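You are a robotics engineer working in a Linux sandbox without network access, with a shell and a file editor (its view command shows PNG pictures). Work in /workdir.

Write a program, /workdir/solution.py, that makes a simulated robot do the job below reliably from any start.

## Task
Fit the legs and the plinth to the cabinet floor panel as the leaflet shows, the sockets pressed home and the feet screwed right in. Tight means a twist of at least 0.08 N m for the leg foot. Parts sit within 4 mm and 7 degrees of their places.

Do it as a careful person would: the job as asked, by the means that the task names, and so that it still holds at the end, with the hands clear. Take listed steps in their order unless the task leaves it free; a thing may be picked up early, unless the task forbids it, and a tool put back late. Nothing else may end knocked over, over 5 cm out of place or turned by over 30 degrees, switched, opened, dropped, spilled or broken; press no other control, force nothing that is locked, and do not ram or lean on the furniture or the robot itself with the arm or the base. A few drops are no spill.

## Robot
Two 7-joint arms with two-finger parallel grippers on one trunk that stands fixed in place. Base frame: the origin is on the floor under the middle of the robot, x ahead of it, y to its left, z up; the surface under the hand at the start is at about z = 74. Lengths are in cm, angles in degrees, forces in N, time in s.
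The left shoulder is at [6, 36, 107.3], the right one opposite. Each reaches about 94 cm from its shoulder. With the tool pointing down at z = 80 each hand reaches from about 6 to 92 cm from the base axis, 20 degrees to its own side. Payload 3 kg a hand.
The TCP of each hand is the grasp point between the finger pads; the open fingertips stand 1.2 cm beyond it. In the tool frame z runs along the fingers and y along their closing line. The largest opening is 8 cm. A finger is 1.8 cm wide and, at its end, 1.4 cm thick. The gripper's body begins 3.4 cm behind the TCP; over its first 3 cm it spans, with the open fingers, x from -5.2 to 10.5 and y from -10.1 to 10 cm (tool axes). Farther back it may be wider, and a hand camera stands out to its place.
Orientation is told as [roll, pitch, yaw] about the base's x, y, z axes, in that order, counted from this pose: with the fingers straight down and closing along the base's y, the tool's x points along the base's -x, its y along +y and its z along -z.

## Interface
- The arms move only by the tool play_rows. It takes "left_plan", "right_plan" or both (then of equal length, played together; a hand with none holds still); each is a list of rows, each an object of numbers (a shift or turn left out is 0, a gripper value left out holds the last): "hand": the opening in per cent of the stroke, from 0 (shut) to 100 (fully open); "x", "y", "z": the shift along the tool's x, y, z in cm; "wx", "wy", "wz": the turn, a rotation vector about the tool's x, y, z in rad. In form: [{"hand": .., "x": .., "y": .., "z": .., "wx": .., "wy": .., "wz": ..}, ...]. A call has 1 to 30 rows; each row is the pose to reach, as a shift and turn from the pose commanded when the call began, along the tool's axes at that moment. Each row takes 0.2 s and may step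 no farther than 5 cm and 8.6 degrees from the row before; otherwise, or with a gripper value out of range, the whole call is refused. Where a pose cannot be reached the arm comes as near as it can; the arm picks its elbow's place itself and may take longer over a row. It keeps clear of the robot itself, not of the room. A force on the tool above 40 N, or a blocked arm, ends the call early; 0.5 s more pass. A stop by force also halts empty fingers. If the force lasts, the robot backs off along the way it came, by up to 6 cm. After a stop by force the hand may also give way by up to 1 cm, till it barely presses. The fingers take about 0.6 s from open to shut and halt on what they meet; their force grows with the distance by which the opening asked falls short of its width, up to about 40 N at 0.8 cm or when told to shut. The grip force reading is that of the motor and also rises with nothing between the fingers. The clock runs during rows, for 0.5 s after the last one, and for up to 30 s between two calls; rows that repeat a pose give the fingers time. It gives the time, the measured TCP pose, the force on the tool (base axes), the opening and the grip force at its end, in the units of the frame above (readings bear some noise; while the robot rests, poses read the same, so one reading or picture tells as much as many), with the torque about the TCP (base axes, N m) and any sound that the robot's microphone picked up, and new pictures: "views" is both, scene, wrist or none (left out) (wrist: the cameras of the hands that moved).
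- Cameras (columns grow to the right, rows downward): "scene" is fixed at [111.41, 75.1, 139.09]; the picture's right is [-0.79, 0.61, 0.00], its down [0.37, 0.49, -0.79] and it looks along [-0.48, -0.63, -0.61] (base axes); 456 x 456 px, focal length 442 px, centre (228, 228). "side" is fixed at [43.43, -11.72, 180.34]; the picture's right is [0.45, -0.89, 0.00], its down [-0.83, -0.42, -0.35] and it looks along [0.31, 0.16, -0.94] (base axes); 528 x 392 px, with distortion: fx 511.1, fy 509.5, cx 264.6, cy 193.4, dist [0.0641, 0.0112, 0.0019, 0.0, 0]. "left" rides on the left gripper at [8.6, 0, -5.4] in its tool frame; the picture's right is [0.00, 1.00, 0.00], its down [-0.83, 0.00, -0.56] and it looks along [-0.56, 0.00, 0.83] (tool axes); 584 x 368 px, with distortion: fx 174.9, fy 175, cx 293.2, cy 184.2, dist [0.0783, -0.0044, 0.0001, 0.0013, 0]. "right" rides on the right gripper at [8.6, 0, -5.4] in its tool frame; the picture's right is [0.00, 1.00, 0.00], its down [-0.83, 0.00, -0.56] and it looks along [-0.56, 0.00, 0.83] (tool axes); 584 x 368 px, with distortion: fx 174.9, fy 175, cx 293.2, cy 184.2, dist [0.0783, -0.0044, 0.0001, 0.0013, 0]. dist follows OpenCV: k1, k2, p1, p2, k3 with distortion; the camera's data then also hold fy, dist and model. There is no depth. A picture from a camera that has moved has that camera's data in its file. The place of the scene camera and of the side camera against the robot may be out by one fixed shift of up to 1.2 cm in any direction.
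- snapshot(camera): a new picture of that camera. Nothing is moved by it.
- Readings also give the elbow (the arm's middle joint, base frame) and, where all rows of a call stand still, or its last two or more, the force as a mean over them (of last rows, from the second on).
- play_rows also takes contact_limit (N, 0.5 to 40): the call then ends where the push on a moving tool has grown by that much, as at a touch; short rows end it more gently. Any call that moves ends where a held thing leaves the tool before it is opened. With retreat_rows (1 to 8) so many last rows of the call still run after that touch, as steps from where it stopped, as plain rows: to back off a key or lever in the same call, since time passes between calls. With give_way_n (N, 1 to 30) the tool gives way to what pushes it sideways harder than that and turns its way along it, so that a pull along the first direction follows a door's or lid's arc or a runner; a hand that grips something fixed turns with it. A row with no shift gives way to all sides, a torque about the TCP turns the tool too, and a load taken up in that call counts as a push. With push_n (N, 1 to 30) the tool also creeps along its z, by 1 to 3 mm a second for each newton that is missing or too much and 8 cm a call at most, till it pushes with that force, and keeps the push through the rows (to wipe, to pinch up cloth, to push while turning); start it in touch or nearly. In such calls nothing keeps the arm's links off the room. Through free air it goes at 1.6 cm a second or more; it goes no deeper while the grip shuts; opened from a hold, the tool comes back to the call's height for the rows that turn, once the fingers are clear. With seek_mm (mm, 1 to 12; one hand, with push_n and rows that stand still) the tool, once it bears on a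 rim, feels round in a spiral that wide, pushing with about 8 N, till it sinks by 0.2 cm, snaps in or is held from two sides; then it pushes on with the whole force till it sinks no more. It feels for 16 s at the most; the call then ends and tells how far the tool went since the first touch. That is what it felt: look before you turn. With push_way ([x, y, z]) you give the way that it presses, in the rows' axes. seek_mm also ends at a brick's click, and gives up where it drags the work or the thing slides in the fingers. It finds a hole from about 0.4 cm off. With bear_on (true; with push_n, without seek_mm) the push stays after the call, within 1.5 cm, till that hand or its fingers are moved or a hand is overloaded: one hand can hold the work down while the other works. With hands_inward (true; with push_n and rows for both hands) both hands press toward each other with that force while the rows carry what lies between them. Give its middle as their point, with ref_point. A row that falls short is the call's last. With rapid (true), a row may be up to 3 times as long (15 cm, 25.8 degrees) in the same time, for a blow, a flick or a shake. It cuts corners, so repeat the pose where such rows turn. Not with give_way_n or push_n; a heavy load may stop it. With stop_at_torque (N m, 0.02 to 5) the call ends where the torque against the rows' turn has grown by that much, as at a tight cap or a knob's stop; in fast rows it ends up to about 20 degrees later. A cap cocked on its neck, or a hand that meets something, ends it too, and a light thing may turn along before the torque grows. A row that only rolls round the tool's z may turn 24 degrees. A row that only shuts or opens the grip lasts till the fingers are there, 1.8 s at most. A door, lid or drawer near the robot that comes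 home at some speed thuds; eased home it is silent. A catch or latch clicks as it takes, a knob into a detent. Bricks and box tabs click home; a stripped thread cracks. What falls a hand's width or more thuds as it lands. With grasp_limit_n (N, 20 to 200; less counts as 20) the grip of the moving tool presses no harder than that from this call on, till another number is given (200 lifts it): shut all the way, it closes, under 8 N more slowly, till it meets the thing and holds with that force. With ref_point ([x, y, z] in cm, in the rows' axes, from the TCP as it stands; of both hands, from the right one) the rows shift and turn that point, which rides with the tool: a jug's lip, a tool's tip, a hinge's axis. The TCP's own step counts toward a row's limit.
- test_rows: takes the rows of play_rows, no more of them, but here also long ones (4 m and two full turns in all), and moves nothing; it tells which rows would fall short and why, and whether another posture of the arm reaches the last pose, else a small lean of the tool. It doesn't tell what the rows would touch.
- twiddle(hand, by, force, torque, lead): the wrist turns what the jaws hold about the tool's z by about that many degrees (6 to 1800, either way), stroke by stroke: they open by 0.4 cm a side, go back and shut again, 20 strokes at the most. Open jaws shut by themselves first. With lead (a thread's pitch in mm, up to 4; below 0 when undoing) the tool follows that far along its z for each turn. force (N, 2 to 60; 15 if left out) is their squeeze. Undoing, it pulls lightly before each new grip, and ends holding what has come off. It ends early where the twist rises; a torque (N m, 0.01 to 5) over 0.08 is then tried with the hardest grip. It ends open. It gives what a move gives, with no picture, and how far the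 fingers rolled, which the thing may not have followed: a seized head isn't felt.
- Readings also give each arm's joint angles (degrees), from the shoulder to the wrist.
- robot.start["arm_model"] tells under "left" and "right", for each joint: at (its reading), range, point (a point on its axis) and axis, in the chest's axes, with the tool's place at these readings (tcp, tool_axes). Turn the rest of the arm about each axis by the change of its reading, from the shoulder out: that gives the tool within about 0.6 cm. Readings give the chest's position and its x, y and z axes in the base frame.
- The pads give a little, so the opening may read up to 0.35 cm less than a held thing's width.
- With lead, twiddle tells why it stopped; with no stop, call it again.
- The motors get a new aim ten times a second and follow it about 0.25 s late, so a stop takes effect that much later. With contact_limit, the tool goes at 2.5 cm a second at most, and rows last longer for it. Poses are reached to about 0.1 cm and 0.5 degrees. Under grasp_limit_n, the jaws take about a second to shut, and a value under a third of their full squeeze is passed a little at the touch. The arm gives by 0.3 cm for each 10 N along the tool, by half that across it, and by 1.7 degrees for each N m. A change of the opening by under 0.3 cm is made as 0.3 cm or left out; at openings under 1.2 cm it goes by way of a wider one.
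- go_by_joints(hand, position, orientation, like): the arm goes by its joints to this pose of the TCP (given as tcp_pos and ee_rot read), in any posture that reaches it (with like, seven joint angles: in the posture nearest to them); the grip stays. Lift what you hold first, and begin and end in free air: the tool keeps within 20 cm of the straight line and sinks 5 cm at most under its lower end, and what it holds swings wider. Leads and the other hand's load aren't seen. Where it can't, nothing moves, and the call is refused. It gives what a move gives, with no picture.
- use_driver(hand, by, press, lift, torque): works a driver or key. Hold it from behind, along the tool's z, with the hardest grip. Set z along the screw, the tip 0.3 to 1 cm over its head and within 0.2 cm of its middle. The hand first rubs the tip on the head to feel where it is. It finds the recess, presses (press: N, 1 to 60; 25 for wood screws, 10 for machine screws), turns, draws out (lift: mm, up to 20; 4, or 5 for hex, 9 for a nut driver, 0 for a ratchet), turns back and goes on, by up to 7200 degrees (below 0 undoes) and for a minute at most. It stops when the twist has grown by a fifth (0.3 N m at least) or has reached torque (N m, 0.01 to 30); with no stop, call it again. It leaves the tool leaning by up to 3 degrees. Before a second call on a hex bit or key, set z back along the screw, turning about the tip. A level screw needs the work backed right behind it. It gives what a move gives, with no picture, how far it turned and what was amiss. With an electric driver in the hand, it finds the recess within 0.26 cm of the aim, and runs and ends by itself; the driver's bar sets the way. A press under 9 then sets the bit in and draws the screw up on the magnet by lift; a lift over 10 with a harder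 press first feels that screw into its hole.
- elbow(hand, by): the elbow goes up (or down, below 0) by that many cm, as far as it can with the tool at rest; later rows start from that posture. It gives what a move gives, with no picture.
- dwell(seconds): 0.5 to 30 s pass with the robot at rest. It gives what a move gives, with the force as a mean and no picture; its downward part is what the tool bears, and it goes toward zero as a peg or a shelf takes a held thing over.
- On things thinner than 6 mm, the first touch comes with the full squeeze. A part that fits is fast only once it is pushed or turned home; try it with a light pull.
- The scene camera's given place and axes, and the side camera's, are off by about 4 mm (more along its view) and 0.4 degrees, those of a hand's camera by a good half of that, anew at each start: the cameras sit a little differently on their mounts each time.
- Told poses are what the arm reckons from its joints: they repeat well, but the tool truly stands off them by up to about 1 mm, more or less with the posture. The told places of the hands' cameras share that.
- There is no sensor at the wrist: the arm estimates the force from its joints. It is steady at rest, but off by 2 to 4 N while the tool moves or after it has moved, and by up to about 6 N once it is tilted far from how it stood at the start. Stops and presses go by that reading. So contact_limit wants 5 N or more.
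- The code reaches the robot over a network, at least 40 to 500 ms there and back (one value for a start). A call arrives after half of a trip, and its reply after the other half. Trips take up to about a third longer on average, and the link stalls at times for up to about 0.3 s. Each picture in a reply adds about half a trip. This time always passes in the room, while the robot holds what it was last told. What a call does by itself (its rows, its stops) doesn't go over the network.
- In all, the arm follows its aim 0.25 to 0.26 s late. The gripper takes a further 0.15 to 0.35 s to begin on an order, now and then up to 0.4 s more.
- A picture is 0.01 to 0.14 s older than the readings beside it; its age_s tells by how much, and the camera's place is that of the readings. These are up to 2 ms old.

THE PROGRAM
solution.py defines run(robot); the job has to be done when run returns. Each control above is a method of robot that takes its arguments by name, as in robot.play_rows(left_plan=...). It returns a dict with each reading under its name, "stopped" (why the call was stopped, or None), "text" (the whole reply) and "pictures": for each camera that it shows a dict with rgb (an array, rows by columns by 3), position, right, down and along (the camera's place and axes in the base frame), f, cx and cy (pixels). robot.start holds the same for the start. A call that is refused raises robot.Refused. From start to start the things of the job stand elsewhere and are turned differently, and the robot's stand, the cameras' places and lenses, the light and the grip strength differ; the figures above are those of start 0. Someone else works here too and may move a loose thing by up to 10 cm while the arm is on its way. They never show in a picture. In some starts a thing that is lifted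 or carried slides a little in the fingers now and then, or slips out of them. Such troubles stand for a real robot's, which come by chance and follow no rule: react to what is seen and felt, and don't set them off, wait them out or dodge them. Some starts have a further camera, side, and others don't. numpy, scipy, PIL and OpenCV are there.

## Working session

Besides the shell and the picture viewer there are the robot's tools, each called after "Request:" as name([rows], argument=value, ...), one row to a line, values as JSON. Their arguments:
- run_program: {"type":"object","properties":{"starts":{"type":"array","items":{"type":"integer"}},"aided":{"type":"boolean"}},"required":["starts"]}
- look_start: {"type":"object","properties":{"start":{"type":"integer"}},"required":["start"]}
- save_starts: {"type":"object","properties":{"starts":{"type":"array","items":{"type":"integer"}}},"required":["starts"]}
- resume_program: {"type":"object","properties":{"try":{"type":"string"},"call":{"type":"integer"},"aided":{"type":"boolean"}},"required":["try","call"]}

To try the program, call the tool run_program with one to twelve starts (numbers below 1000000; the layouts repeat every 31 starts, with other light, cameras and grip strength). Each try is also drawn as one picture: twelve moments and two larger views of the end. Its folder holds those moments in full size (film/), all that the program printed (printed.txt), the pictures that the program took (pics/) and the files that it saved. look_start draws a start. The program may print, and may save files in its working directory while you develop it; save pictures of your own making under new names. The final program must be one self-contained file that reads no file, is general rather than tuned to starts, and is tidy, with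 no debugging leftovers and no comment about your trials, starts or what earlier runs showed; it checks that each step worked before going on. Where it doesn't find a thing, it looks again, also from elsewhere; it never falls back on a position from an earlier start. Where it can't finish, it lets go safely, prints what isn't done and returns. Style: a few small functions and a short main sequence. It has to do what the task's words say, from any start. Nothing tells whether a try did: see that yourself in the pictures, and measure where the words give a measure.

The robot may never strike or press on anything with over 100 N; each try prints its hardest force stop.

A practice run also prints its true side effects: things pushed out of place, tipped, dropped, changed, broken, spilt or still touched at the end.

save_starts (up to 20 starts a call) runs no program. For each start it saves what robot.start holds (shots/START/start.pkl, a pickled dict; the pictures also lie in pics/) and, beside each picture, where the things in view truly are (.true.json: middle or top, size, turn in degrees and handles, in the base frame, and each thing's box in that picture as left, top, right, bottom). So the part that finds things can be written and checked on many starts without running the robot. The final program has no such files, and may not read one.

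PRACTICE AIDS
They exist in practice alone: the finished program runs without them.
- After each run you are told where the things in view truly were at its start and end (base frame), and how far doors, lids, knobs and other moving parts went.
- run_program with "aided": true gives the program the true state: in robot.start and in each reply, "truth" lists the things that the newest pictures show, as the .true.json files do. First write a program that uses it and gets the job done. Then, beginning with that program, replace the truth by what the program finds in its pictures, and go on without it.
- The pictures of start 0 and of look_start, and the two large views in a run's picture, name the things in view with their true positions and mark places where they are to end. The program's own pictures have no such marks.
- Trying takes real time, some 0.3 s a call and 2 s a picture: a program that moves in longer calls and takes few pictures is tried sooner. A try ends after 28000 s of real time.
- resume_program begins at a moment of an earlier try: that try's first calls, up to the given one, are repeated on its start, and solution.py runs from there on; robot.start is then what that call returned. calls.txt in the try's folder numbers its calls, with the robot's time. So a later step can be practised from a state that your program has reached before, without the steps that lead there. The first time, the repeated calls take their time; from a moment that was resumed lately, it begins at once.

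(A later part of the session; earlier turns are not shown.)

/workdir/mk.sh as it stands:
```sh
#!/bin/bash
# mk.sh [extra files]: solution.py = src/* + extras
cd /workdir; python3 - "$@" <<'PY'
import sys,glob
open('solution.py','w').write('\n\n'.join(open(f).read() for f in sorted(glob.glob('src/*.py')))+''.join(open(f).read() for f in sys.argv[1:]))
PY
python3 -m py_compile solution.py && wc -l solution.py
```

```bash
cd /workdir && cat src/f_steps.py devlog.py
```

```text
# ---------------------------------------------------------------- taking and carrying

def approach(bench, arm, part, grasp):
    """Bring the open hand over a part, looking at it on the way down, and go down to the grasp."""
    height = max(HOVER, SAFE_LEVEL + 2 - (bench.where(part) @ grasp)[2, 3])
    bench.travel(arm, arm.leant(raised(bench.where(part) @ grasp, height)), width=opening(part.kind))
    for _ in range(4):
        moved = bench.sight(part, arm.look())
        if height < HOVER + 2 and moved < 0.5:
            break
        height = HOVER
        arm.must_go(raised(bench.where(part) @ grasp, HOVER), step=1.2)
    goal = bench.where(part) @ grasp
    arm.must_go(raised(goal, 4), step=1.2)
    if arm.lower(goal) > 0.4:
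        raise Upset(f'the hand met something on its way down to a {part.kind}')


def pick(bench, arm, part, grasp):
    approach(bench, arm, part, grasp)
    arm.grip(0)
    if not arm.holds(part.kind):
        raise Upset(f'the jaws did not close on a {part.kind} as they should')
    part.pose, part.leg, part.done = bench.where(part), None, False
    miss = place(inv(arm.pose), (part.pose @ grasp)[:3, 3]) * (1, 0, 1)
    arm.load, arm.held = part, shifted(inv(grasp), miss)
    arm.must_go(raised(arm.pose, 3.2), step=0.8)


def check_load(bench, arm, view):
    """Measure how the part sits in the jaws, where it may have slid down."""
    kind, before = arm.load.kind, arm.pose @ arm.held
    if not arm.holds(kind):
        raise Upset(f'a {kind} has slipped out of the jaws')
    others = bench.things() + arm.fingers()

    def best(shape, pose, turns, freedom, pivot):
        def measure(at, reach):
            return [edges(view, shape, at, reach, others + [(kind, at)], rows=330)]
        tries = [fit(measure, raised(pose, -slid) @ frame(yaw=turn), freedom, pivot, (0.4, 0.3, 0.2, 0.2), fewest=12)
                 for slid in (0, 0.6, 1.2, 1.8, 2.4) for turn in turns]
        return max(tries, key=lambda found: found[1] - 0.05 * (before - found[0])[2, 3])
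    jaws = frame(arm.pose[:3, 3], heading(arm.pose @ frame(yaw=90)) - 90)
    pose, quality = best(kind, before, [0], (0.06, 0.03, 0.3, 0.1, 0.7, 0.2), jaws)
    if kind == 'tube':
        pose = raised(pose, (before - pose)[2, 3])
        end = best('spigot', pose, range(0, 60, 12), (0.1, 0.1, 0.3, 0, 0, 8), None)[0]
        pose = raised(pose, (end - pose)[2, 3]) @ frame(yaw=heading(end) - heading(pose))
    if quality > 0.5:
        arm.held = inv(arm.pose) @ pose
    return quality


def line_up(bench, arm, leg):
    """Carry the load over its leg and sight both. Gives the hand's pose with the load at height 0."""
    kind = arm.load.kind
    low = KINDS[kind].entry + KINDS[kind].hover
    height = max(low, SAFE_LEVEL + 1 - PANEL_TOP) if kind in ('tube', 'plinth') else low

    def origin():
        turn = seat_rater(bench, arm, kind, leg)(inv(arm.held))[1]
        return bench.panel @ seat(kind, leg, 0) @ frame(yaw=turn) @ inv(arm.held)
    for _ in range(5):
        before, hover = bench.panel, raised(origin(), height)
        if kind == 'tube':  # so that the spigot does not show against the dark socket
            hover = shifted(hover, hover[:3, 0] * (-4, -4, 0))
        bench.travel(arm, arm.leant(hover))
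        view, hiding = arm.look(), [(kind, arm.pose @ arm.held)]
        if height == low:
            check_load(bench, arm, view)
        if bench.follow_panel([view], hiding) < 0.5:
            bench.refind_panel(arm)
        elif height == low and norm(bench.panel - before) < 1:
            return shifted(origin(), bench.tube_top_offset(view, leg, hiding) * (kind in ('clip', 'foot')))
        height = low
    raise Upset(f'a {kind} could not be lined up with its place')


def let_go(arm):
    """Open the jaws and draw the hand straight up."""
    arm.ease()
    arm.grip(min(arm.width + 1.4, 8))
    arm.load = None
    arm.go(arm.leant(raised(arm.pose, 5)), step=1.2)


def put_back(bench, arm):
    """Set the load down where it was taken; the plinth goes beside its stand, on the emptied tray."""
    spot = arm.load.pose @ frame((-6 * (arm.load.kind == 'plinth'), 0, 0)) @ inv(arm.held)
    bench.travel(arm, arm.leant(raised(spot, 6)))
    arm.lower(raised(spot, TABLE - TRAY_TOP))
    let_go(arm)


# ---------------------------------------------------------------- fitting

def sink(arm, origin, height):
    """Go straight down till the load is at a height or bears; gives the height reached."""
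    arm.lower(raised(arm.pose, height - arm.over(origin)))
    return arm.over(origin)


def feel_way(arm, origin):
    """Feel round for the opening with the load on its rim; gives the height reached."""
    arm.press(8, seek_mm=4)
    return arm.over(origin)


def seat_socket(arm, origin):
    """Press till the pegs snap in. Once they are in the holes, the socket must not be lifted."""
    if sink(arm, origin, 0.7) > 1.8:
        return False
    arm.sounds = ''
    for _ in range(4):
        arm.press(30, give_way_n=3)
        entered = arm.over(origin) < 0.6
        if entered and 'snap' not in arm.sounds:
            arm.go(raised(arm.pose, -0.3), raised(arm.pose, -0.3))
        arm.ease()
        if 'snap' in arm.sounds:
            return True
        if entered:
            arm.grip(arm.width + 1)
            arm.go(raised(arm.pose, 0.2))
            arm.grip(0)
        else:
            feel_way(arm, origin)
    if arm.over(origin) < 0.8:
        let_go(arm)
        raise Stuck('a socket does not snap home')
    return False


def seat_tube(arm, origin):
    """Lower the tube; while it bears on the socket, turn it to and fro till the spigot drops in."""
    def turned(angle):
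        return nudged(arm.pose, np.radians([0, 0, 0, 0, 0, angle]), (arm.pose @ arm.held)[:3, 3])
    for sweep in (9, -18, 40, -40, -22):
        if sink(arm, origin, 0.2) < 1.4:
            break
        angles = np.linspace(0, sweep, int(abs(sweep) / 1.5) + 1)
        arm.press(6, [turned(angle) for angle in angles], stop_at_torque=0.15)
        if arm.reply['stopped']:
            arm.go(turned(-2 * np.sign(sweep)))
    arm.press(12)
    return arm.over(origin) < 1.2


def seat_clip(arm, origin):
    """Take the ring down the tube as far as the hand can follow; it slides the rest by itself."""
    if sink(arm, origin, 10.5) > 11.1:
        feel_way(arm, origin)
    return sink(arm, origin, KINDS['clip'].release) < 9


def seat_foot(arm, origin):
    """Stand the stud in the mouth of the thread."""
    return sink(arm, origin, 11.1) < 11.7 or feel_way(arm, origin) < 11.7


def seat_plinth(arm, origin):
    """Slide the channels down over the clips' tabs till the plinth stands on the panel."""
    if sink(arm, origin, -0.2) > 0.5:
        feel_way(arm, origin)
    return sink(arm, origin, -0.2) < 0.5


SEATERS = {'socket': seat_socket, 'tube': seat_tube, 'clip': seat_clip, 'foot': seat_foot, 'plinth': seat_plinth}


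def put_on(bench, arm, leg):
    """Fit the load to a leg, let go and see that it sits there."""
    part, spec = arm.load, KINDS[arm.load.kind]
    for _ in range(3):
        origin = line_up(bench, arm, leg)
        arm.must_go(arm.leant(raised(origin, spec.entry + 3)), step=1.2)
        arm.lower(raised(origin, spec.entry + 0.6))
        if SEATERS[part.kind](arm, origin):
            part.leg, part.pose = leg, seat(part.kind, leg, spec.release if part.kind == 'foot' else spec.home)
            let_go(arm)
            bench.inspect(arm, part)
            part.done = part.kind != 'foot'
            return
        arm.ease()
        arm.must_go(arm.leant(raised(origin, spec.entry + 3)), step=0.8)
    raise Upset(f'a {part.kind} did not go into its place')


def pull_panel(bench):
    """Slide the panel nearer by one of its rear legs, if the hands do not reach all of the work."""
    pull, handles = pull_needed(bench), [part for part in bench.parts if part.leg in (2, 3)]
    if pull and handles:
        handle = max(handles, key=lambda part: part.pose[2, 3])
        arm, grasp = upright_grasp(bench, handle, [grasp for grasp, _ in grasps(handle.kind) if lean(grasp) < 1])
        approach(bench, arm, handle, grasp)
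        arm.grip(0)
        arm.go(shifted(arm.pose, (-pull, 0, 0)), step=0.4)
        bench.panel = shifted(bench.panel, (-pull, 0, 0))
        let_go(arm)
        bench.refind_panel(arm)


def fit_parts(bench, kind, legs):
    for index, leg in enumerate(legs):
        while not bench.fitted(kind, leg):
            pull_panel(bench)
            move = next_move(bench, kind, leg, legs[index + 1:])
            pick(bench, move.arm, move.part, move.grasp)
            put_on(bench, move.arm, move.leg)


def screw_in(bench, leg):
    """Turn the foot on a leg in till it is tight, and see that it has gone right down."""
    foot = bench.fitted('foot', leg)
    if foot.done:
        return
    pull_panel(bench)
    arm, grasp = upright_grasp(bench, foot, [tool(2.9 * UP, yaw) for yaw in range(0, 360, 15)])
    approach(bench, arm, foot, grasp)
    tight = any(arm.screw() for _ in range(6))
    let_go(arm)
    if not tight:
        raise Upset('a foot does not come tight')
    foot.pose = seat('foot', leg, KINDS['foot'].home)
    bench.inspect(arm, foot)
    foot.done = True


# ---------------------------------------------------------------- the job

LEAFLET = {'socket': (2, 3, 0, 1), 'tube': (0, 1, 2, 3), 'clip': (1, 0), 'foot': (0, 1, 2, 3), 'plinth': (0,)}


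def assemble(bench):
    """Go through the leaflet, from wherever the work stands."""
    bench.take_stock()
    for kind, legs in LEAFLET.items():
        fit_parts(bench, kind, legs)
        for leg in legs if kind == 'foot' else ():
            screw_in(bench, leg)


def clear_hands(bench):
    """Set down what a hand still holds, and park both hands."""
    for arm in sorted(bench.arms, key=lambda arm: -norm(arm.pose - arm.rest)):
        with contextlib.suppress(Upset, arm.robot.Refused):
            if arm.load and arm.holds(arm.load.kind):
                arm.ease()
                put_back(bench, arm)
        with contextlib.suppress(Upset, arm.robot.Refused):
            if arm.load or arm.pose[2, 3] < SAFE_LEVEL + 2:
                let_go(arm)
            bench.travel(arm, arm.rest, width=8)


def run(robot):
    bench = Bench(robot)
    for _ in range(10):
        try:
            assemble(bench)
            break
        except Stuck as trouble:
            print(f'Stopping: {trouble}.')
            break
        except (Upset, robot.Refused) as trouble:
            print(f'Trouble: {trouble}.')
        finally:
            clear_hands(bench)
    undone = [f'{count} x {kind}' for kind, spec in KINDS.items()
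              if (count := spec.count - sum(part.done for part in bench.parts if part.kind == kind))]
    print('Not done: ' + ', '.join(undone) if undone else 'The legs and the plinth are fitted.')


# ---- development only: keep every picture with the truth, log the steps
import pickle as _pickle, sys as _sys, traceback as _tb
np.set_printoptions(precision=2,suppress=True,linewidth=200)
_LOG=[]; _F=open('log.txt','w'); _T=open('truth.txt','w'); _S={'truth':[],'t':0,'n':0}
_KIND={'leg socket':'socket','leg tube':'tube','plinth clip':'clip','leg foot':'foot','plinth':'plinth','cabinet floor panel':'panel'}
_MID={'socket':(0,0,.75),'tube':(0,0,5.8),'clip':(.86,0,.7),'foot':(0,0,1.75),'plinth':(-.45,0,7.25),'panel':(0,0,-.9)}
def _log(*a): print(f"{_S['t']:.0f}s #{_S['n']}",*a,file=_F,flush=True)
def _truth(r):
    t=r.get('truth'); t=(t['things'] if isinstance(t,dict) else t)
    if t:
        _S['truth']=t; print(_S['n'],_S['t'],[(_KIND.get(x['name']),x['centre'],x['yaw'],x['tilt']) for x in t],file=_T,flush=True)
def _err(kind,pose):
    c=place(pose,np.array(_MID[kind],float)); T=[t for t in _S['truth'] if _KIND.get(t['name'])==kind]
    if not T: return ''
    t=min(T,key=lambda t:norm(t['centre']-c)); per={'socket':180,'tube':60,'foot':1e-9}.get(kind,360)
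    return f"err{c-t['centre']} yaw{wrap(heading(pose)-t['yaw']-90,per):.1f} lean{lean(pose):.1f}/{t['tilt']}"
class _Spy:
    def __init__(s,r): s._r=r; s.start=r.start; s.Refused=r.Refused
    def __getattr__(s,name):
        def call(**k):
            r=getattr(s._r,name)(**k); _S['n']+=1; _S['t']=r.get('time_s',_S['t']); _truth(r)
            extra={a:b for a,b in r.items() if 'joints allow' not in a and 'stops so' not in a and not a.startswith(('left_','right_','chest','time_s','text','pictures','stopped','truth','taken','every row'))}
            if r['stopped'] or extra or 'push_n' in k or _sys._getframe(2).f_code.co_name=='grip':
                h=k.get('hand') or ('left' if 'left_plan' in k else 'right')
                _log('   ',_sys._getframe(2).f_code.co_name.replace('<genexpr>','go'),{a:b for a,b in k.items() if a not in('left_plan','right_plan','push_way','hand')},r.get(h+'_tcp_pos'),'F',r.get(h+'_ft_force'),'w',r.get(h+'_gripper_width'),(r['stopped'] or '').replace('the force on the tool changed by as much as was asked','dF').replace('stopped in ','').replace('the force on the tool','F')[:42],str(extra)[:420] if extra else '')
            return r
        return call
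def _look(self):
    r=self.robot.snapshot(camera=self.name); p=dict(r['pictures'][self.name]); v=View(p,self.camera)
    p['rgb']=cv2.imencode('.png',p['rgb'])[1]
    tag=_sys._getframe(1).f_code.co_name.strip('<>'); _LOG.append(v); b=_S.get('bench')
    _pickle.dump(dict(tag=tag,hand=self.name,pic=p,pose=self.pose,width=self.width,truth=r.get('truth'),mount=self.camera.mount,white=self.camera.white,time=_S['t'],
        load=self.load and self.load.kind,held=self.held,panel=b.panel,parts=[(q.kind,q.pose,q.leg,q is self.load) for q in b.parts]),open(f'v{len(_LOG):03d}_{tag}.pkl','wb'))
    return v
Arm.look=_look
def _wrap(owner,name,after):
    f=getattr(owner,name) if owner else globals()[name]
    def g(*a,**k):
        try: r=f(*a,**k)
        except Upset as e:
            if not hasattr(e,'told'): e.told=1; _log('UPSET',e,' <- '.join(f.name for f in _tb.extract_tb(e.__traceback__)[::-1] if f.name!='g'))
            raise
        m=after(r,*a)
        if m: _log(name,m)
        return r
    setattr(owner,name,g) if owner else globals().__setitem__(name,g)
def _near(arm): return ' '.join(f"{_KIND.get(t['name'])}{np.array(t['centre'])}y{t['yaw']:.0f}t{t['tilt']}" for t in _S['truth'] if _KIND.get(t['name']) and norm((t['centre']-arm.pose[:3,3])[:2])<3.5)
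_wrap(Bench,'__init__',lambda r,b,*a:_S.update(bench=b))
_wrap(Bench,'find_panel',lambda r,b,*a:_err('panel',b.panel))
_wrap(Bench,'refind_panel',lambda r,b,*a:_err('panel',b.panel))
_wrap(Bench,'follow_panel',lambda r,b,*a:f'v{len(_LOG)} q{r:.2f} '+_err('panel',b.panel))
_wrap(Bench,'survey',lambda r,b,*a:f'v{len(_LOG)} missing {[k for k,n in b.missing().items() if n]} '+' '.join(f'{p.kind}{middle(p.kind,p.pose).round(1)}'+(f'L{lean(p.pose):.0f}' if lean(p.pose)>5 else '') for p in b.parts if p.leg is None))
_wrap(Bench,'sight',lambda r,b,part,*a:f'v{len(_LOG)} moved {r:.2f} '+_err(part.kind,b.where(part)))
_wrap(Bench,'sits',lambda r,b,part,*a:f'v{len(_LOG)} {part.kind} q{r[1]:.2f} d{(r[0]-b.where(part))[:3,3]} {wrap(heading(r[0])-heading(b.where(part))):.1f} '+_err(part.kind,r[0]))
_wrap(Bench,'inspect',lambda r,b,arm,part:f'{part.kind} {part.leg} '+_near(arm))
_wrap(None,'next_move',lambda r,b,*a:f'{r.part.kind} {b.where(r.part)[:3,3]} -> leg {r.leg} {r.arm.name} tilt {lean(r.grasp):.0f} cost {r.cost:.1f}')
_wrap(None,'pull_needed',lambda r,*a:r and f'{r}')
_wrap(None,'check_load',lambda r,b,arm,*a:f'v{len(_LOG)} {arm.load.kind} q{r:.2f} w{arm.width} '+_err(arm.load.kind,arm.pose@arm.held))
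_wrap(None,'sink',lambda r,arm,o,*a:f'h{r:.2f} off{(arm.pose-o)[:2,3]}')
_wrap(None,'feel_way',lambda r,*a:f'h{r:.2f}')
_wrap(None,'assemble',lambda r,*a:'done')
_wrap(None,'put_back',lambda r,b,arm:_near(arm))
_run=run
def run(robot):
    try: _run(_Spy(robot))
    except Exception as e: _log('CRASH',repr(e),' <- '.join(f'{f.name}:{f.lineno}' for f in _tb.extract_tb(e.__traceback__)[::-1] if f.name!='g')); print('CRASH',repr(e)[:200])
    _F.close()
```

```bash
cd /workdir && cat src/b_vision.py
```

```text
# ---------------------------------------------------------------- seeing

class Camera:
    """What is learnt about a hand camera: how it sits on its mount, and its white."""

    def __init__(self):
        self.mount = np.eye(4)
        self.white = None


class View:
    """One picture of a hand camera, in balanced colours."""
    CLEAR_ROWS = 228  # the fingers stand below this row

    def __init__(self, picture, camera):
        self.camera = camera
        self.told = np.eye(4)
        self.told[:3] = np.transpose([picture[key] for key in ('right', 'down', 'along', 'position')])
        self.focus = np.array([picture['f'], picture.get('fy', picture['f'])])
        self.centre = np.array([picture['cx'], picture['cy']])
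        self.lens = picture.get('dist', np.zeros(5))
        rgb = cv2.GaussianBlur(np.float32(picture['rgb']), (0, 0), 0.7)
        if camera.white is None:
            camera.white = white_of(rgb)
        self.rgb = rgb / camera.white / rgb.mean()
        self.light = self.rgb.mean(2)
        self.blue = self.rgb[..., 2] - self.rgb[..., 0]
        self.cues = np.dstack([self.light, 2 * abs(self.blue)])  # all round is lighter or more coloured than a part

    @property
    def pose(self):
        return self.told @ self.camera.mount

    @property
    def eye(self):
        return self.pose[:3, 3]

    def project(self, points):
        x, y, z = np.moveaxis(place(inv(self.pose), points), -1, 0)
        x, y = np.clip([x, y] / np.maximum(z, 0.01), -2.2, 2.2)
        k1, k2, p1, p2, k3 = self.lens
        r = x * x + y * y
        bulge = 1 + r * (k1 + r * (k2 + r * k3)) + 2 * (p1 * y + p2 * x)
        return np.stack([x * bulge + p2 * r, y * bulge + p1 * r], -1) * self.focus + self.centre

    def sample(self, image, points, rows=CLEAR_ROWS):
        """The image's values at these points of the room; NaN where they are out of sight."""
        spots = np.float32(self.project(points)).reshape(-1, 2)
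        sheet = np.resize(spots, (len(spots) // 256 + 1, 256, 2))
        values = cv2.remap(image[:rows], sheet, None, cv2.INTER_LINEAR, borderValue=(np.nan,) * 4)
        return values.reshape(-1, *image.shape[2:])[:len(spots)].reshape(points.shape[:-1] + image.shape[2:])

    def on_level(self, points, level):
        """Where the sight lines through the points meet a level."""
        sight = points - self.eye
        return self.eye + sight * (level - self.eye[2]) / np.minimum(sight[..., 2:], -1e-3)

    def bare(self, points, panel):
        """Whether bare table, tray or panel shows at the points, so that nothing stands there."""
        blue, light = self.sample(self.blue, points), self.sample(self.light, points)
        on_panel = (abs(place(inv(panel), self.on_level(points, PANEL_TOP))[..., :2]) < PANEL_HALF).all(-1)
        return (blue > 0.13 * (light + 0.4)) | (-blue > 0.1 * (light + 1)) | (on_panel & (light > 0.95))


def white_of(rgb):
    """The colour cast of a picture, from its bright and nearly grey pixels."""
    pixels = rgb.reshape(-1, 3)
    pixels = pixels[pixels.max(1) < 245]
    pixels = pixels[pixels.min(1) > np.percentile(pixels.min(1), 75)]
    return np.float32(np.median(pixels / pixels.mean(1, keepdims=True), 0) / [1.02, 1.01, 0.97])


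def edges(view, kind, pose, reach, others=(), rows=View.CLEAR_ROWS, ground=0):
    """Look for a shape's outline within reach (cm) of where the pose puts it.

    Gives, for each point of the outline in sight: the point, its outward normal, how far out
    the picture's edge lies, the size of a pixel there and the edge's strength.
    """
    eye = place(inv(pose), view.eye)
    points, normals = map(np.vstack, zip(*(solid.outline(eye) for solid in SHAPES[kind])))
    points, normals = place(pose, points), normals @ pose[:3, :3].T
    free = points[:, 2] > ground - 0.25
    for other, at in ((kind, pose), *others):
        back = inv(at)
        beside = place(back, points + normals * (0.08 if at is pose else 0.25))
        for solid in SHAPES[other]:
            entry = solid.entry(place(back, view.eye), beside)
            free &= view.eye[2] + np.minimum(entry, 1e3) * (points[:, 2] - view.eye[2]) < ground
    points, normals = points[free], normals[free]
    pixel = norm(points - view.eye, axis=1) / view.focus[0]
    span = np.maximum(reach, 1.5 * pixel)[:, None] * np.linspace(-1, 1, 15)
    line = points[:, None] + normals[:, None] * span[..., None]
    half = normals[:, None] * pixel[:, None, None] * 0.7
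    outer, inner = view.sample(view.cues, np.array([line + half, line - half]), rows)
    rise = norm(np.maximum(outer - inner, 0), axis=-1)
    seen = ~np.isnan(rise).any(1)
    rise, span = rise[seen], span[seen]
    index = np.arange(len(rise))
    best = np.clip((rise * (1 - 0.3 * np.linspace(-1, 1, 15) ** 2)).argmax(1), 1, 13)
    before, peak, after = (rise[index, best + k] for k in (-1, 0, 1))
    between = np.clip((after - before) / np.maximum(4 * peak - 2 * before - 2 * after, 1e-6), -1, 1)
    offsets = span[index, best] + between * span[:, -1] / 7
    return points[seen], normals[seen], offsets, pixel[seen], np.clip(peak / 0.1, 0, 1)


def slopes(points, normals, about):
    """How each outline point moves along its normal under a small shift and turn."""
    return np.hstack([normals, np.cross(points - about, normals)])


def trust(offsets, pixel, strength, reach):
    return strength / (1 + (offsets / np.maximum(reach / 3, pixel / 2)) ** 2) ** 2 / (2 * pixel) ** 2


def fit(measure, pose, freedom, pivot=None, reaches=(0.7, 0.7, 0.4, 0.4, 0.2, 0.2), fewest=25):
    """Move a pose till its outline lies on the pictures' edges.

    measure(pose, reach) lists edges; freedom tells how far the pose may be out along (cm) and
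    about (degrees) the axes of the pivot. Gives the pose and the share of the outline that is met.
    """
    pivot = frame(pose[:3, 3]) if pivot is None else pivot
    spread = np.kron(np.eye(2), pivot[:3, :3]) * np.r_[freedom[:3], np.radians(freedom[3:])]
    moved = np.zeros(6)
    for reach in reaches:
        points, normals, offsets, pixel, strength = map(np.concatenate, zip(*measure(pose, reach)))
        slope = slopes(points, normals, pivot[:3, 3]) @ spread
        weighted = slope.T * trust(offsets, pixel, strength, reach)
        step = np.linalg.solve(weighted @ slope + np.eye(6), weighted @ offsets - moved)
        moved += step
        pose = nudged(pose, spread @ step, pivot[:3, 3])
    met = strength * (abs(offsets - slope @ step) < 0.04 + 0.6 * pixel)
    return pose, met.sum() / max(len(met), fewest)


def calibrate(views, panel):
    """Find the panel's pose and how the cameras sit on their mounts from the panel's holes."""
    cameras = list({view.camera: None for view in views})
    spread = np.r_[2, 2, 0.01, 0, 0, 0.1, np.tile([0.3, 0.3, 0.3, 0.007, 0.007, 0.007], len(cameras))]
    moved = np.zeros(len(spread))
    for reach in (0.7, 0.7, 0.5, 0.5, 0.3, 0.3, 0.2, 0.2):
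        matrix, pull, met = np.eye(len(spread)), -moved, []
        for view, leg in itertools.product(views, LEGS):
            points, normals, offsets, pixel, strength = edges(view, 'holes', panel @ frame((*leg, 0)), reach)
            slope = np.zeros((len(points), len(spread)))
            slope[:, :6] = slopes(points, normals, panel[:3, 3])
            first = 6 + 6 * cameras.index(view.camera)
            slope[:, first:first + 6] = -slopes(points, normals, view.eye) @ np.kron(np.eye(2), view.pose[:3, :3])
            weighted = (slope * spread).T * trust(offsets, pixel, strength, reach) * 4
            matrix, pull = matrix + weighted @ (slope * spread), pull + weighted @ offsets
            met += list(strength * (abs(offsets) < 0.04 + 0.6 * pixel))
        step = np.linalg.solve(matrix, pull)
        moved += step
        panel_step, *camera_steps = (spread * step).reshape(-1, 6)
        panel = nudged(panel, panel_step, panel[:3, 3])
        for camera, change in zip(cameras, camera_steps):
            camera.mount = camera.mount @ nudged(np.eye(4), change, np.zeros(3))
    return panel, sum(met) / max(len(met), 100)


class Grid:
    """Cells over the bench, at a list of levels."""
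    LOW, HIGH = np.array([42.0, -55.0]), np.array([102.0, 70.0])

    def __init__(self, size, levels):
        self.size, self.levels = size, np.array(levels, float)
        xs, ys = (np.arange(low, high, size) for low, high in zip(self.LOW, self.HIGH))
        self.points = np.stack(np.meshgrid(xs, ys, self.levels, indexing='ij'), -1)

    def mean(self, values, cells, marks):
        """For each cell (two indices) the mean of the values at the marks (dx, dy, z) around it."""
        steps = np.round(marks[:, :2] / self.size).astype(int)
        level = abs(marks[:, 2:] - self.levels).argmin(1)
        flat = (cells[:, :1] + steps[:, 0]) * values.shape[1] + cells[:, 1:] + steps[:, 1]
        return values.take(flat * values.shape[2] + level, mode='clip').mean(1)


def spot_panel(views):
    """Search the bench for a white board with a green far edge. Gives a rough pose and a score."""
    grid = Grid(0.4, [PANEL_TOP])
    white, green = np.zeros((2, *grid.points.shape[:3]))
    for view in views:
        red, mid, blue = np.moveaxis(view.rgb, 2, 0)
        plain = (view.rgb.min(2) > 1) & (abs(view.blue) < 0.15 * view.light)
        white = np.fmax(white, view.sample(np.float32(plain), grid.points))
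        green = np.fmax(green, view.sample(np.clip((mid - np.maximum(red, blue)) * 8, 0, 1), grid.points))
    along = np.linspace(-0.9, 0.9, 12)

    def outline(margin):
        x, y = np.add(PANEL_HALF, margin)
        return [(-x, y * t, 0) for t in along] + [(x * t, side * y, 0) for t in along for side in (1, -1)]
    stripe = [(PANEL_HALF[0] - 0.4, PANEL_HALF[1] * t, 0) for t in along]
    cells = np.argwhere(ndimage.minimum_filter(ndimage.maximum_filter(white[..., 0], 9), 21) > 0.5)
    best = (np.eye(4), 0)
    for yaw in range(-40, 41) if len(cells) else ():
        inner, outer, edge = (place(frame(yaw=yaw), np.array(m)) for m in (outline(-0.5), outline(0.7), stripe))
        score = grid.mean(white, cells, inner) - grid.mean(white, cells, outer) + grid.mean(green, cells, edge)
        if score.max() / 2 > best[1]:
            best = frame(grid.points[(*cells[score.argmax()], 0)], yaw), score.max() / 2
    return best


def carve(views, panel, grid):
    """1 in the cells where something may stand, 0 where a picture sees past to bare ground."""
    points = grid.points.reshape(-1, 3)
    left, sightings = np.arange(len(points)), np.zeros(len(points))
    for view in views:
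        sightings[left] += ~np.isnan(view.sample(view.light, points[left]))
        left = left[~view.bare(points[left], panel)]
    filled = np.zeros(len(points), np.float32)
    filled[left] = np.where(sightings[left] > 1, 1, 0.5)
    return filled.reshape(grid.points.shape[:3])


def resting(kind, pitch, ground=TABLE, roll=0):
    """The pose of a part that rests on the ground, turned over so far, its middle over the origin."""
    pose = frame(pitch=pitch, roll=roll)
    corners = place(pose, np.vstack([solid.corners for solid in SHAPES[kind]]))
    low, high = corners.min(0), corners.max(0)
    return shifted(pose, [-(low[0] + high[0]) / 2, -(low[1] + high[1]) / 2, ground - low[2]])


# The ways a loose part can lie: its kind, its pose at heading 0, the headings that look different.
STANCES = [
    ('socket', frame(TRAY_TOP * UP), range(0, 180, 15)),
    ('tube', frame((TRAY_TOP - 2.1) * UP), [0]),
    ('foot', frame((TRAY_TOP - 2.1) * UP), [0]),
    ('clip', resting('clip', 0, TRAY_TOP), range(0, 360, 15)),
    ('plinth', frame(TRAY_TOP * UP), range(0, 180, 3)),
    ('foot', resting('foot', 55), range(0, 360, 20)),
]
LEVELS = [74.7, 75.3, 76.0, 76.7, 77.5, 78.5, 80, 82.5, 85.2, 89]


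def stencil(kind, pose):
    """Points inside a part that lies so, and points of the free space round it."""
    span, gap = (17, 2.2) if kind == 'plinth' else (7.5, 0.5)
    flat = np.arange(-span, span, 0.3)
    points = np.stack(np.meshgrid(flat, flat, LEVELS, indexing='ij'), -1)
    own = place(inv(pose), points)
    inside = np.max([solid.depth(own) for solid in SHAPES[kind]], 0) > 0.05
    away = ndimage.distance_transform_edt(~inside.any(2))[..., None] * 0.3
    inside &= points[..., 2] > ground_under(pose)
    if kind == 'plinth':  # lower down it may mirror the tray
        inside &= points[..., 2] > 78
    if kind == 'clip':
        inside &= norm(own[..., :2], axis=-1) > 1.6
    round_it = (away > gap) & (away < gap + 0.6) & inside.any((0, 1))
    return [marks[np.linspace(0, len(marks) - 1, 101).astype(int)] for marks in (points[inside], points[round_it])]


def ground_under(pose):
    """The level that hides what is below it of a part: pegs, spigots and studs stand in holes."""
    return TRAY_TOP if lean(pose) < 10 else TABLE


def guesses(filled, grid):
    """Poses at which the filled cells look like a part, the best few of each stance."""
    low = filled[..., 3:7].mean(2)
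    unseen = ndimage.maximum_filter(ndimage.uniform_filter(low, 25) > 0.85, 17)
    cells = np.argwhere((ndimage.uniform_filter(np.maximum(low, filled[..., 7]), 11) > 0.1) & ~unseen)
    for kind, stance, yaws in STANCES:
        inner, outer = stencil(kind, stance)
        scores = np.array([2 * grid.mean(filled, cells, place(frame(yaw=yaw), inner)) - 1
                           - grid.mean(filled, cells, place(frame(yaw=yaw), outer)) for yaw in yaws])
        for _ in range(7):
            turn, cell = np.unravel_index(scores.argmax(), scores.shape)
            if scores[turn, cell] < 0.2:
                break
            yield kind, frame([*grid.points[(*cells[cell], 0)][:2], 0], yaws[turn]) @ stance, scores[turn, cell]
            scores[:, norm(cells - cells[cell], axis=1) * grid.size < 3] = 0


def fit_part(views, kind, pose, others=(), freedom=(1, 1, 0.2, 0.3, 0.3, 15)):
    """Refine a loose part's pose."""
    def measure(at, reach):
        return [edges(view, kind, at, reach, others, ground=ground_under(pose)) for view in views]
    if kind == 'plinth':
        pose = fit(measure, pose, freedom, reaches=(1.5, 1.5, 1, 1))[0]
        pose = max((pose, pose @ frame(yaw=180)), key=lambda at: channel_shine(views, at))
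    return fit(measure, pose, freedom)


def channel_shine(views, plinth):
    """How much brighter the plinth is where its metal channels should be than above them."""
    lips = np.array([(-1.7, side * y, z) for side in (1, -1) for y in (7.8, 9.8) for z in (2.7, 3.7)])
    shine = [view.sample(view.light, place(plinth, lips)) - view.sample(view.light, place(plinth, lips + (0.9, 0, 3.5)))
             for view in views if place(inv(plinth), view.eye)[0] < -6]
    return np.nansum(shine) / (np.isfinite(shine).sum() + 1)


def middle(kind, pose):
    return place(pose, np.vstack([solid.corners for solid in SHAPES[kind]])).mean(0)


def best_fit(views, kind, pose, others):
    """Fit a part in the nearest pictures, starting from a guess and, if that is poor, from beside it."""
    views = sorted(views, key=lambda view: norm(view.eye - pose[:3, 3]))[:7]
    best = fit_part(views, kind, pose, others)
    for way in (1, -1):
        if 0.25 < best[1] < 0.7 and (kind in ('socket', 'clip', 'plinth') or lean(pose) > 10):
            change = frame((0, 1.5 * way, 0)) if kind == 'plinth' else frame(yaw=25 * way)
            about = frame(middle(kind, pose), heading(pose))
            best = max(best, fit_part(views, kind, about @ change @ inv(about) @ pose, others), key=lambda found: found[1])
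    return best


def find_parts(views, panel, wanted, known):
    """Find loose parts, as many of each kind as wanted tells, besides the known ones."""
    grid = Grid(0.3, LEVELS)
    tried = [(kind, *best_fit(views, kind, pose, known), score)
             for kind, pose, score in guesses(carve(views, panel, grid), grid) if wanted[kind]]
    found = []
    for kind, pose, quality, score in sorted(tried, key=lambda guess: -guess[2] - guess[3] / 2):
        apart = all(norm((middle(kind, pose) - middle(*other))[:2]) > 3 for other in known + found)
        if apart and quality > 0.5 and sum(other == kind for other, _ in found) < wanted[kind]:
            found.append((kind, pose))
    return [(kind, best_fit(views, kind, pose, known + found[:i] + found[i + 1:])[0])
            for i, (kind, pose) in enumerate(found)]
```

```bash
cd /workdir && sed -i "s/\*(d>0)/*bool(d>0)/" tp.py && (python3 tp.py $(seq 0 15) > /tmp/tp1.txt 2>&1 & python3 tp.py $(seq 16 30) > /tmp/tp2.txt 2>&1; wait) ; cat /tmp/tp1.txt /tmp/tp2.txt
```

```text
0 15 | l2:0/0.0 l3:0/0.1 l0:12/2.4 l1:12/2.3 | r2:0/2.0 l0:0/0.0 r1:12/0.7 r2:12/0.7 r3:12/1.1 | l1:8/0.8 l0:8/1.9 | l0:0/0.9 r1:14/1.0 r2:0/0.0 r3:28/3.8 | l0:5/0.9 5s
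1 15 | l2:0/0.0 pull4.5 l3:0/0.0 l0:0/1.5 l1:12/2.2 | r2:12/2.8 l0:0/0.0 r1:12/0.8 r2:12/1.1 r3:24/3.0 | l1:0/0.6 l0:8/1.2 | l0:0/0.0 r1:14/1.0 r2:0/0.4 r3:28/4.0 | l0:5/0.4 5s
2 15 | l2:0/0.0 pull3.75 l3:0/0.0 l0:0/1.5 l1:0/1.5 | r2:0/2.1 l0:0/0.0 r1:12/0.8 r2:12/0.8 r3:12/1.1 | l1:0/0.6 l0:0/1.1 | l0:14/1.0 r1:0/0.9 r2:0/0.0 r3:28/3.8 | l0:5/0.4 5s
3 15 | l2:0/0.0 pull4.5 l3:0/0.0 l0:0/1.6 l1:12/2.2 | r2:0/2.1 l0:0/0.0 r1:12/0.7 r2:0/0.1 r3:12/0.7 | l1:0/0.8 l0:0/1.1 | l0:0/0.0 r1:14/1.0 r2:0/0.0 r3:0/0.0 | l0:5/0.5 6s
4 15 | l2:0/0.0 pull4.5 l3:0/0.1 l0:0/1.6 l1:0/1.6 | r0:24/3.1 r1:0/0.1 r2:0/0.1 r3:12/0.9 | l1:8/0.8 l0:0/1.6 | r0:28/3.9 r1:0/0.0 r2:0/0.0 r3:28/4.3 | l0:5/0.3 4s
5 15 | l2:0/0.0 pull3.25 l3:0/0.0 l0:0/1.6 l1:12/2.2 | r3:0/2.1 l0:0/0.0 r1:12/0.8 r2:12/0.8 r3:12/1.8 | l1:0/0.6 l0:0/0.7 | l0:0/0.0 r1:14/1.0 r2:14/1.0 r3:0/0.0 | l0:5/0.4 5s
6 15 | l2:0/0.0 pull5.25 l3:0/0.1 l0:0/1.5 l1:12/2.2 | r2:0/2.0 l0:0/0.0 r1:12/0.7 r2:0/0.0 r3:12/0.7 | l1:8/0.8 l0:0/1.7 | l0:0/0.0 r1:14/1.0 r2:0/0.0 r3:0/0.0 | l0:5/0.3 5s
7 15 | l2:0/0.0 pull4.5 l3:0/0.1 l0:0/1.5 l1:0/1.5 | r0:24/3.8 r1:0/0.1 r2:0/0.0 r3:0/0.7 | l1:0/0.6 l0:0/1.2 | l0:0/0.0 r1:0/0.0 r2:0/0.0 r3:28/3.8 | l0:0/0.3 3s
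8 15 | l2:0/0.0 pull2.5 l3:0/0.1 l0:0/1.5 l1:12/2.1 | r0:24/3.0 r1:12/0.8 r2:12/0.8 r3:12/0.7 | l1:0/0.6 l0:0/1.2 | l0:14/1.0 r1:0/0.0 r2:0/0.0 r3:28/4.0 | l0:0/0.3 3s
9 15 | l2:0/0.0 pull6.25 l3:0/0.0 l0:0/1.6 l1:0/1.5 | r0:24/3.4 r1:0/0.1 r2:12/0.8 r3:12/0.7 | l1:0/0.8 l0:8/1.3 | l0:0/0.1 r1:0/0.0 r2:0/0.0 r3:0/0.0 | l0:5/0.6 3s
10 15 | l2:0/0.0 pull4.5 l3:0/0.0 l0:0/1.6 l1:12/2.2 | r2:0/2.1 l0:0/0.0 r1:0/0.1 r2:0/0.0 r3:0/0.7 | l1:0/0.5 l0:0/1.0 | l0:0/0.0 r1:0/0.0 r2:0/0.0 r3:28/3.9 | l0:5/0.4 5s
11 15 | l2:0/0.0 pull5.5 l3:0/0.1 l0:0/1.6 l1:0/1.9 | r0:24/3.1 r1:0/0.4 r2:12/0.8 r3:12/0.7 | l1:8/0.8 l0:0/1.5 | l0:14/1.0 r1:0/0.0 r2:0/0.0 r3:0/0.0 | l0:5/0.5 4s
12 15 | l2:0/0.0 pull4.5 l3:0/0.0 l0:0/1.6 l1:0/1.5 | r0:24/3.0 r1:0/0.1 r2:0/0.0 r3:12/0.7 | l1:0/0.5 l0:0/1.0 | l0:0/0.0 r1:0/0.0 r2:0/0.0 r3:28/3.8 | l0:0/0.2 4s
13 15 | l2:0/0.0 pull4.5 l3:0/0.0 l0:0/1.5 l1:0/1.4 | l0:24/4.2 r1:12/0.8 r2:12/0.8 r3:12/0.7 | l1:0/0.7 l0:8/1.0 | l0:0/0.0 l1:14/1.0 r2:14/1.0 r3:0/0.0 | l0:5/0.6 3s
14 15 | l2:0/0.0 pull2.25 l3:0/0.0 l0:0/1.6 l1:0/1.5 | r0:24/3.5 r1:0/0.6 r2:12/0.8 r3:12/0.7 | l1:0/0.5 l0:0/1.1 | l0:0/0.5 r1:0/0.0 r2:0/0.0 r3:0/0.0 | l0:5/0.4 4s
15 15 | l2:0/0.0 pull6.0 l3:0/0.1 l0:0/1.6 l1:0/1.5 | r0:24/4.0 r1:0/0.1 r2:0/0.1 r3:12/0.8 | l1:8/0.8 l0:0/1.4 | l0:0/0.0 r1:0/0.0 r2:0/0.0 r3:0/0.0 | l0:5/0.4 4s
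16 15 | l2:0/0.0 pull4.5 l3:0/0.0 l0:0/1.5 l1:12/2.2 | r2:0/2.1 l0:0/0.0 r1:12/0.8 r2:12/0.8 r3:12/2.5 | l1:0/0.6 l0:0/0.9 | l0:0/0.0 r1:14/1.0 r2:0/0.4 r3:28/3.8 | l0:5/0.4 5s
17 15 | l2:0/0.0 pull3.75 l3:0/0.1 l0:12/2.4 l1:12/2.3 | r0:24/3.3 r1:0/0.5 r2:12/0.8 r3:12/0.7 | l1:0/0.7 l0:8/1.9 | l0:14/1.0 r1:0/0.0 r2:0/0.0 r3:0/0.0 | l0:0/0.2 4s
18 15 | l2:0/0.0 pull4.0 l3:0/0.1 l0:0/1.6 l1:12/2.2 | r0:24/3.0 r1:0/0.1 r2:0/0.0 r3:0/0.7 | l1:8/0.8 l0:8/2.1 | l0:0/0.0 r1:0/0.0 r2:0/0.0 r3:0/0.0 | l0:5/0.3 3s
19 15 | l2:0/0.0 pull6.0 l3:0/0.0 l0:0/1.6 l1:0/1.5 | r1:0/2.1 l0:0/0.0 r1:0/0.1 r2:0/0.8 r3:12/0.7 | l1:0/0.7 l0:0/0.6 | l0:0/0.4 r1:0/0.0 r2:0/0.0 r3:28/4.0 | l0:5/1.0 5s
20 15 | l2:0/0.0 pull4.0 l3:0/0.1 l0:0/1.6 l1:12/2.2 | r2:0/2.1 l0:0/0.0 r1:12/0.7 r2:0/0.5 r3:12/0.7 | l1:8/0.8 l0:0/1.8 | l0:0/0.0 r1:14/1.0 r2:0/0.0 r3:0/0.0 | l0:0/0.2 5s
21 15 | l2:0/0.0 pull4.5 l3:0/0.0 l0:0/1.6 l1:0/1.5 | r2:0/2.1 l0:0/0.0 r1:0/0.1 r2:0/0.1 r3:0/0.0 | l1:0/0.6 l0:0/0.8 | l0:0/0.3 r1:0/0.0 r2:0/0.0 r3:0/0.0 | l0:5/0.4 5s
22 15 | l2:0/0.0 pull4.0 l3:0/0.0 l0:0/1.6 l1:12/2.2 | r2:0/2.1 l0:0/0.0 r1:12/0.7 r2:0/0.3 r3:12/0.7 | l1:0/0.5 l0:0/1.0 | l0:14/1.0 r1:14/1.0 r2:0/0.0 r3:0/0.0 | l0:0/0.3 5s
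23 15 | l2:0/0.0 pull5.5 l3:0/0.1 l0:12/2.2 l1:0/1.6 | r0:24/4.1 r1:0/0.1 r2:0/0.2 r3:12/0.7 | l1:8/0.9 l0:0/1.3 | l0:0/0.1 r1:0/0.0 r2:0/0.0 r3:28/3.8 | l0:5/0.6 3s
24 15 | l2:0/0.0 pull3.25 l3:0/0.1 l0:0/1.4 l1:0/1.4 | r3:0/2.1 l0:0/0.0 r1:12/0.7 r2:12/0.8 r3:12/0.9 | l1:0/0.7 l0:8/1.2 | l0:0/0.0 r1:14/1.0 r2:0/0.7 r3:0/0.0 | l0:0/0.3 5s
25 15 | l2:0/0.0 l3:0/0.0 l0:0/1.6 l1:0/1.5 | r2:12/2.8 l0:0/0.0 r1:12/1.5 r2:24/2.9 r3:24/3.1 | l1:0/0.6 l0:0/0.7 | l0:0/0.0 l1:14/1.0 r2:14/1.0 r3:0/0.0 | l0:0/0.3 5s
26 15 | l2:0/0.0 pull2.0 l3:0/0.0 l0:0/1.5 l1:12/2.1 | l0:24/4.0 r1:24/3.0 r2:12/1.9 r3:12/0.9 | l1:0/0.7 l0:0/0.6 | l0:0/0.0 l1:0/0.0 l2:0/1.0 r3:0/0.0 | l0:0/0.4 3s
27 15 | l2:0/0.0 pull4.0 l3:0/0.1 l0:0/1.6 l1:0/1.5 | r0:24/3.0 r1:0/0.6 r2:12/0.8 r3:12/0.7 | l1:8/0.8 l0:0/1.6 | l0:0/0.5 r1:0/0.0 r2:0/0.0 r3:0/0.0 | l0:5/0.3 3s
28 15 | l2:0/0.0 pull6.0 l3:0/0.1 l0:0/1.5 l1:0/1.5 | r0:24/4.0 r1:0/0.1 r2:0/0.0 r3:12/0.8 | l1:8/0.9 l0:0/1.3 | l0:0/0.0 r1:0/0.0 r2:0/0.0 r3:28/3.8 | l0:5/0.4 4s
29 15 | l2:0/0.0 pull3.0 l3:0/0.0 l0:0/1.6 l1:12/2.3 | r3:0/2.3 l0:0/0.0 r1:12/0.8 r2:12/0.8 r3:12/1.7 | l1:0/0.6 l0:0/0.8 | l0:0/0.0 r1:14/1.0 r2:14/1.0 r3:0/0.0 | l0:5/0.4 5s
30 15 | l2:0/0.0 pull1.75 l3:0/0.1 l0:0/1.6 l1:0/1.6 | r0:24/4.5 r1:0/0.1 r2:0/0.1 r3:12/0.7 | l1:0/0.5 l0:0/1.3 | l0:0/0.0 r1:0/0.0 r2:0/0.0 r3:0/0.0 | l0:0/0.3 4s
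```

```bash
cd /workdir && ./mk.sh devlog.py && df -h /workdir | tail -1 && du -sh runs | tail -1
```

```text
1265 solution.py
/dev/vda        252G  2.1G   80G   3% /
614M	runs
```

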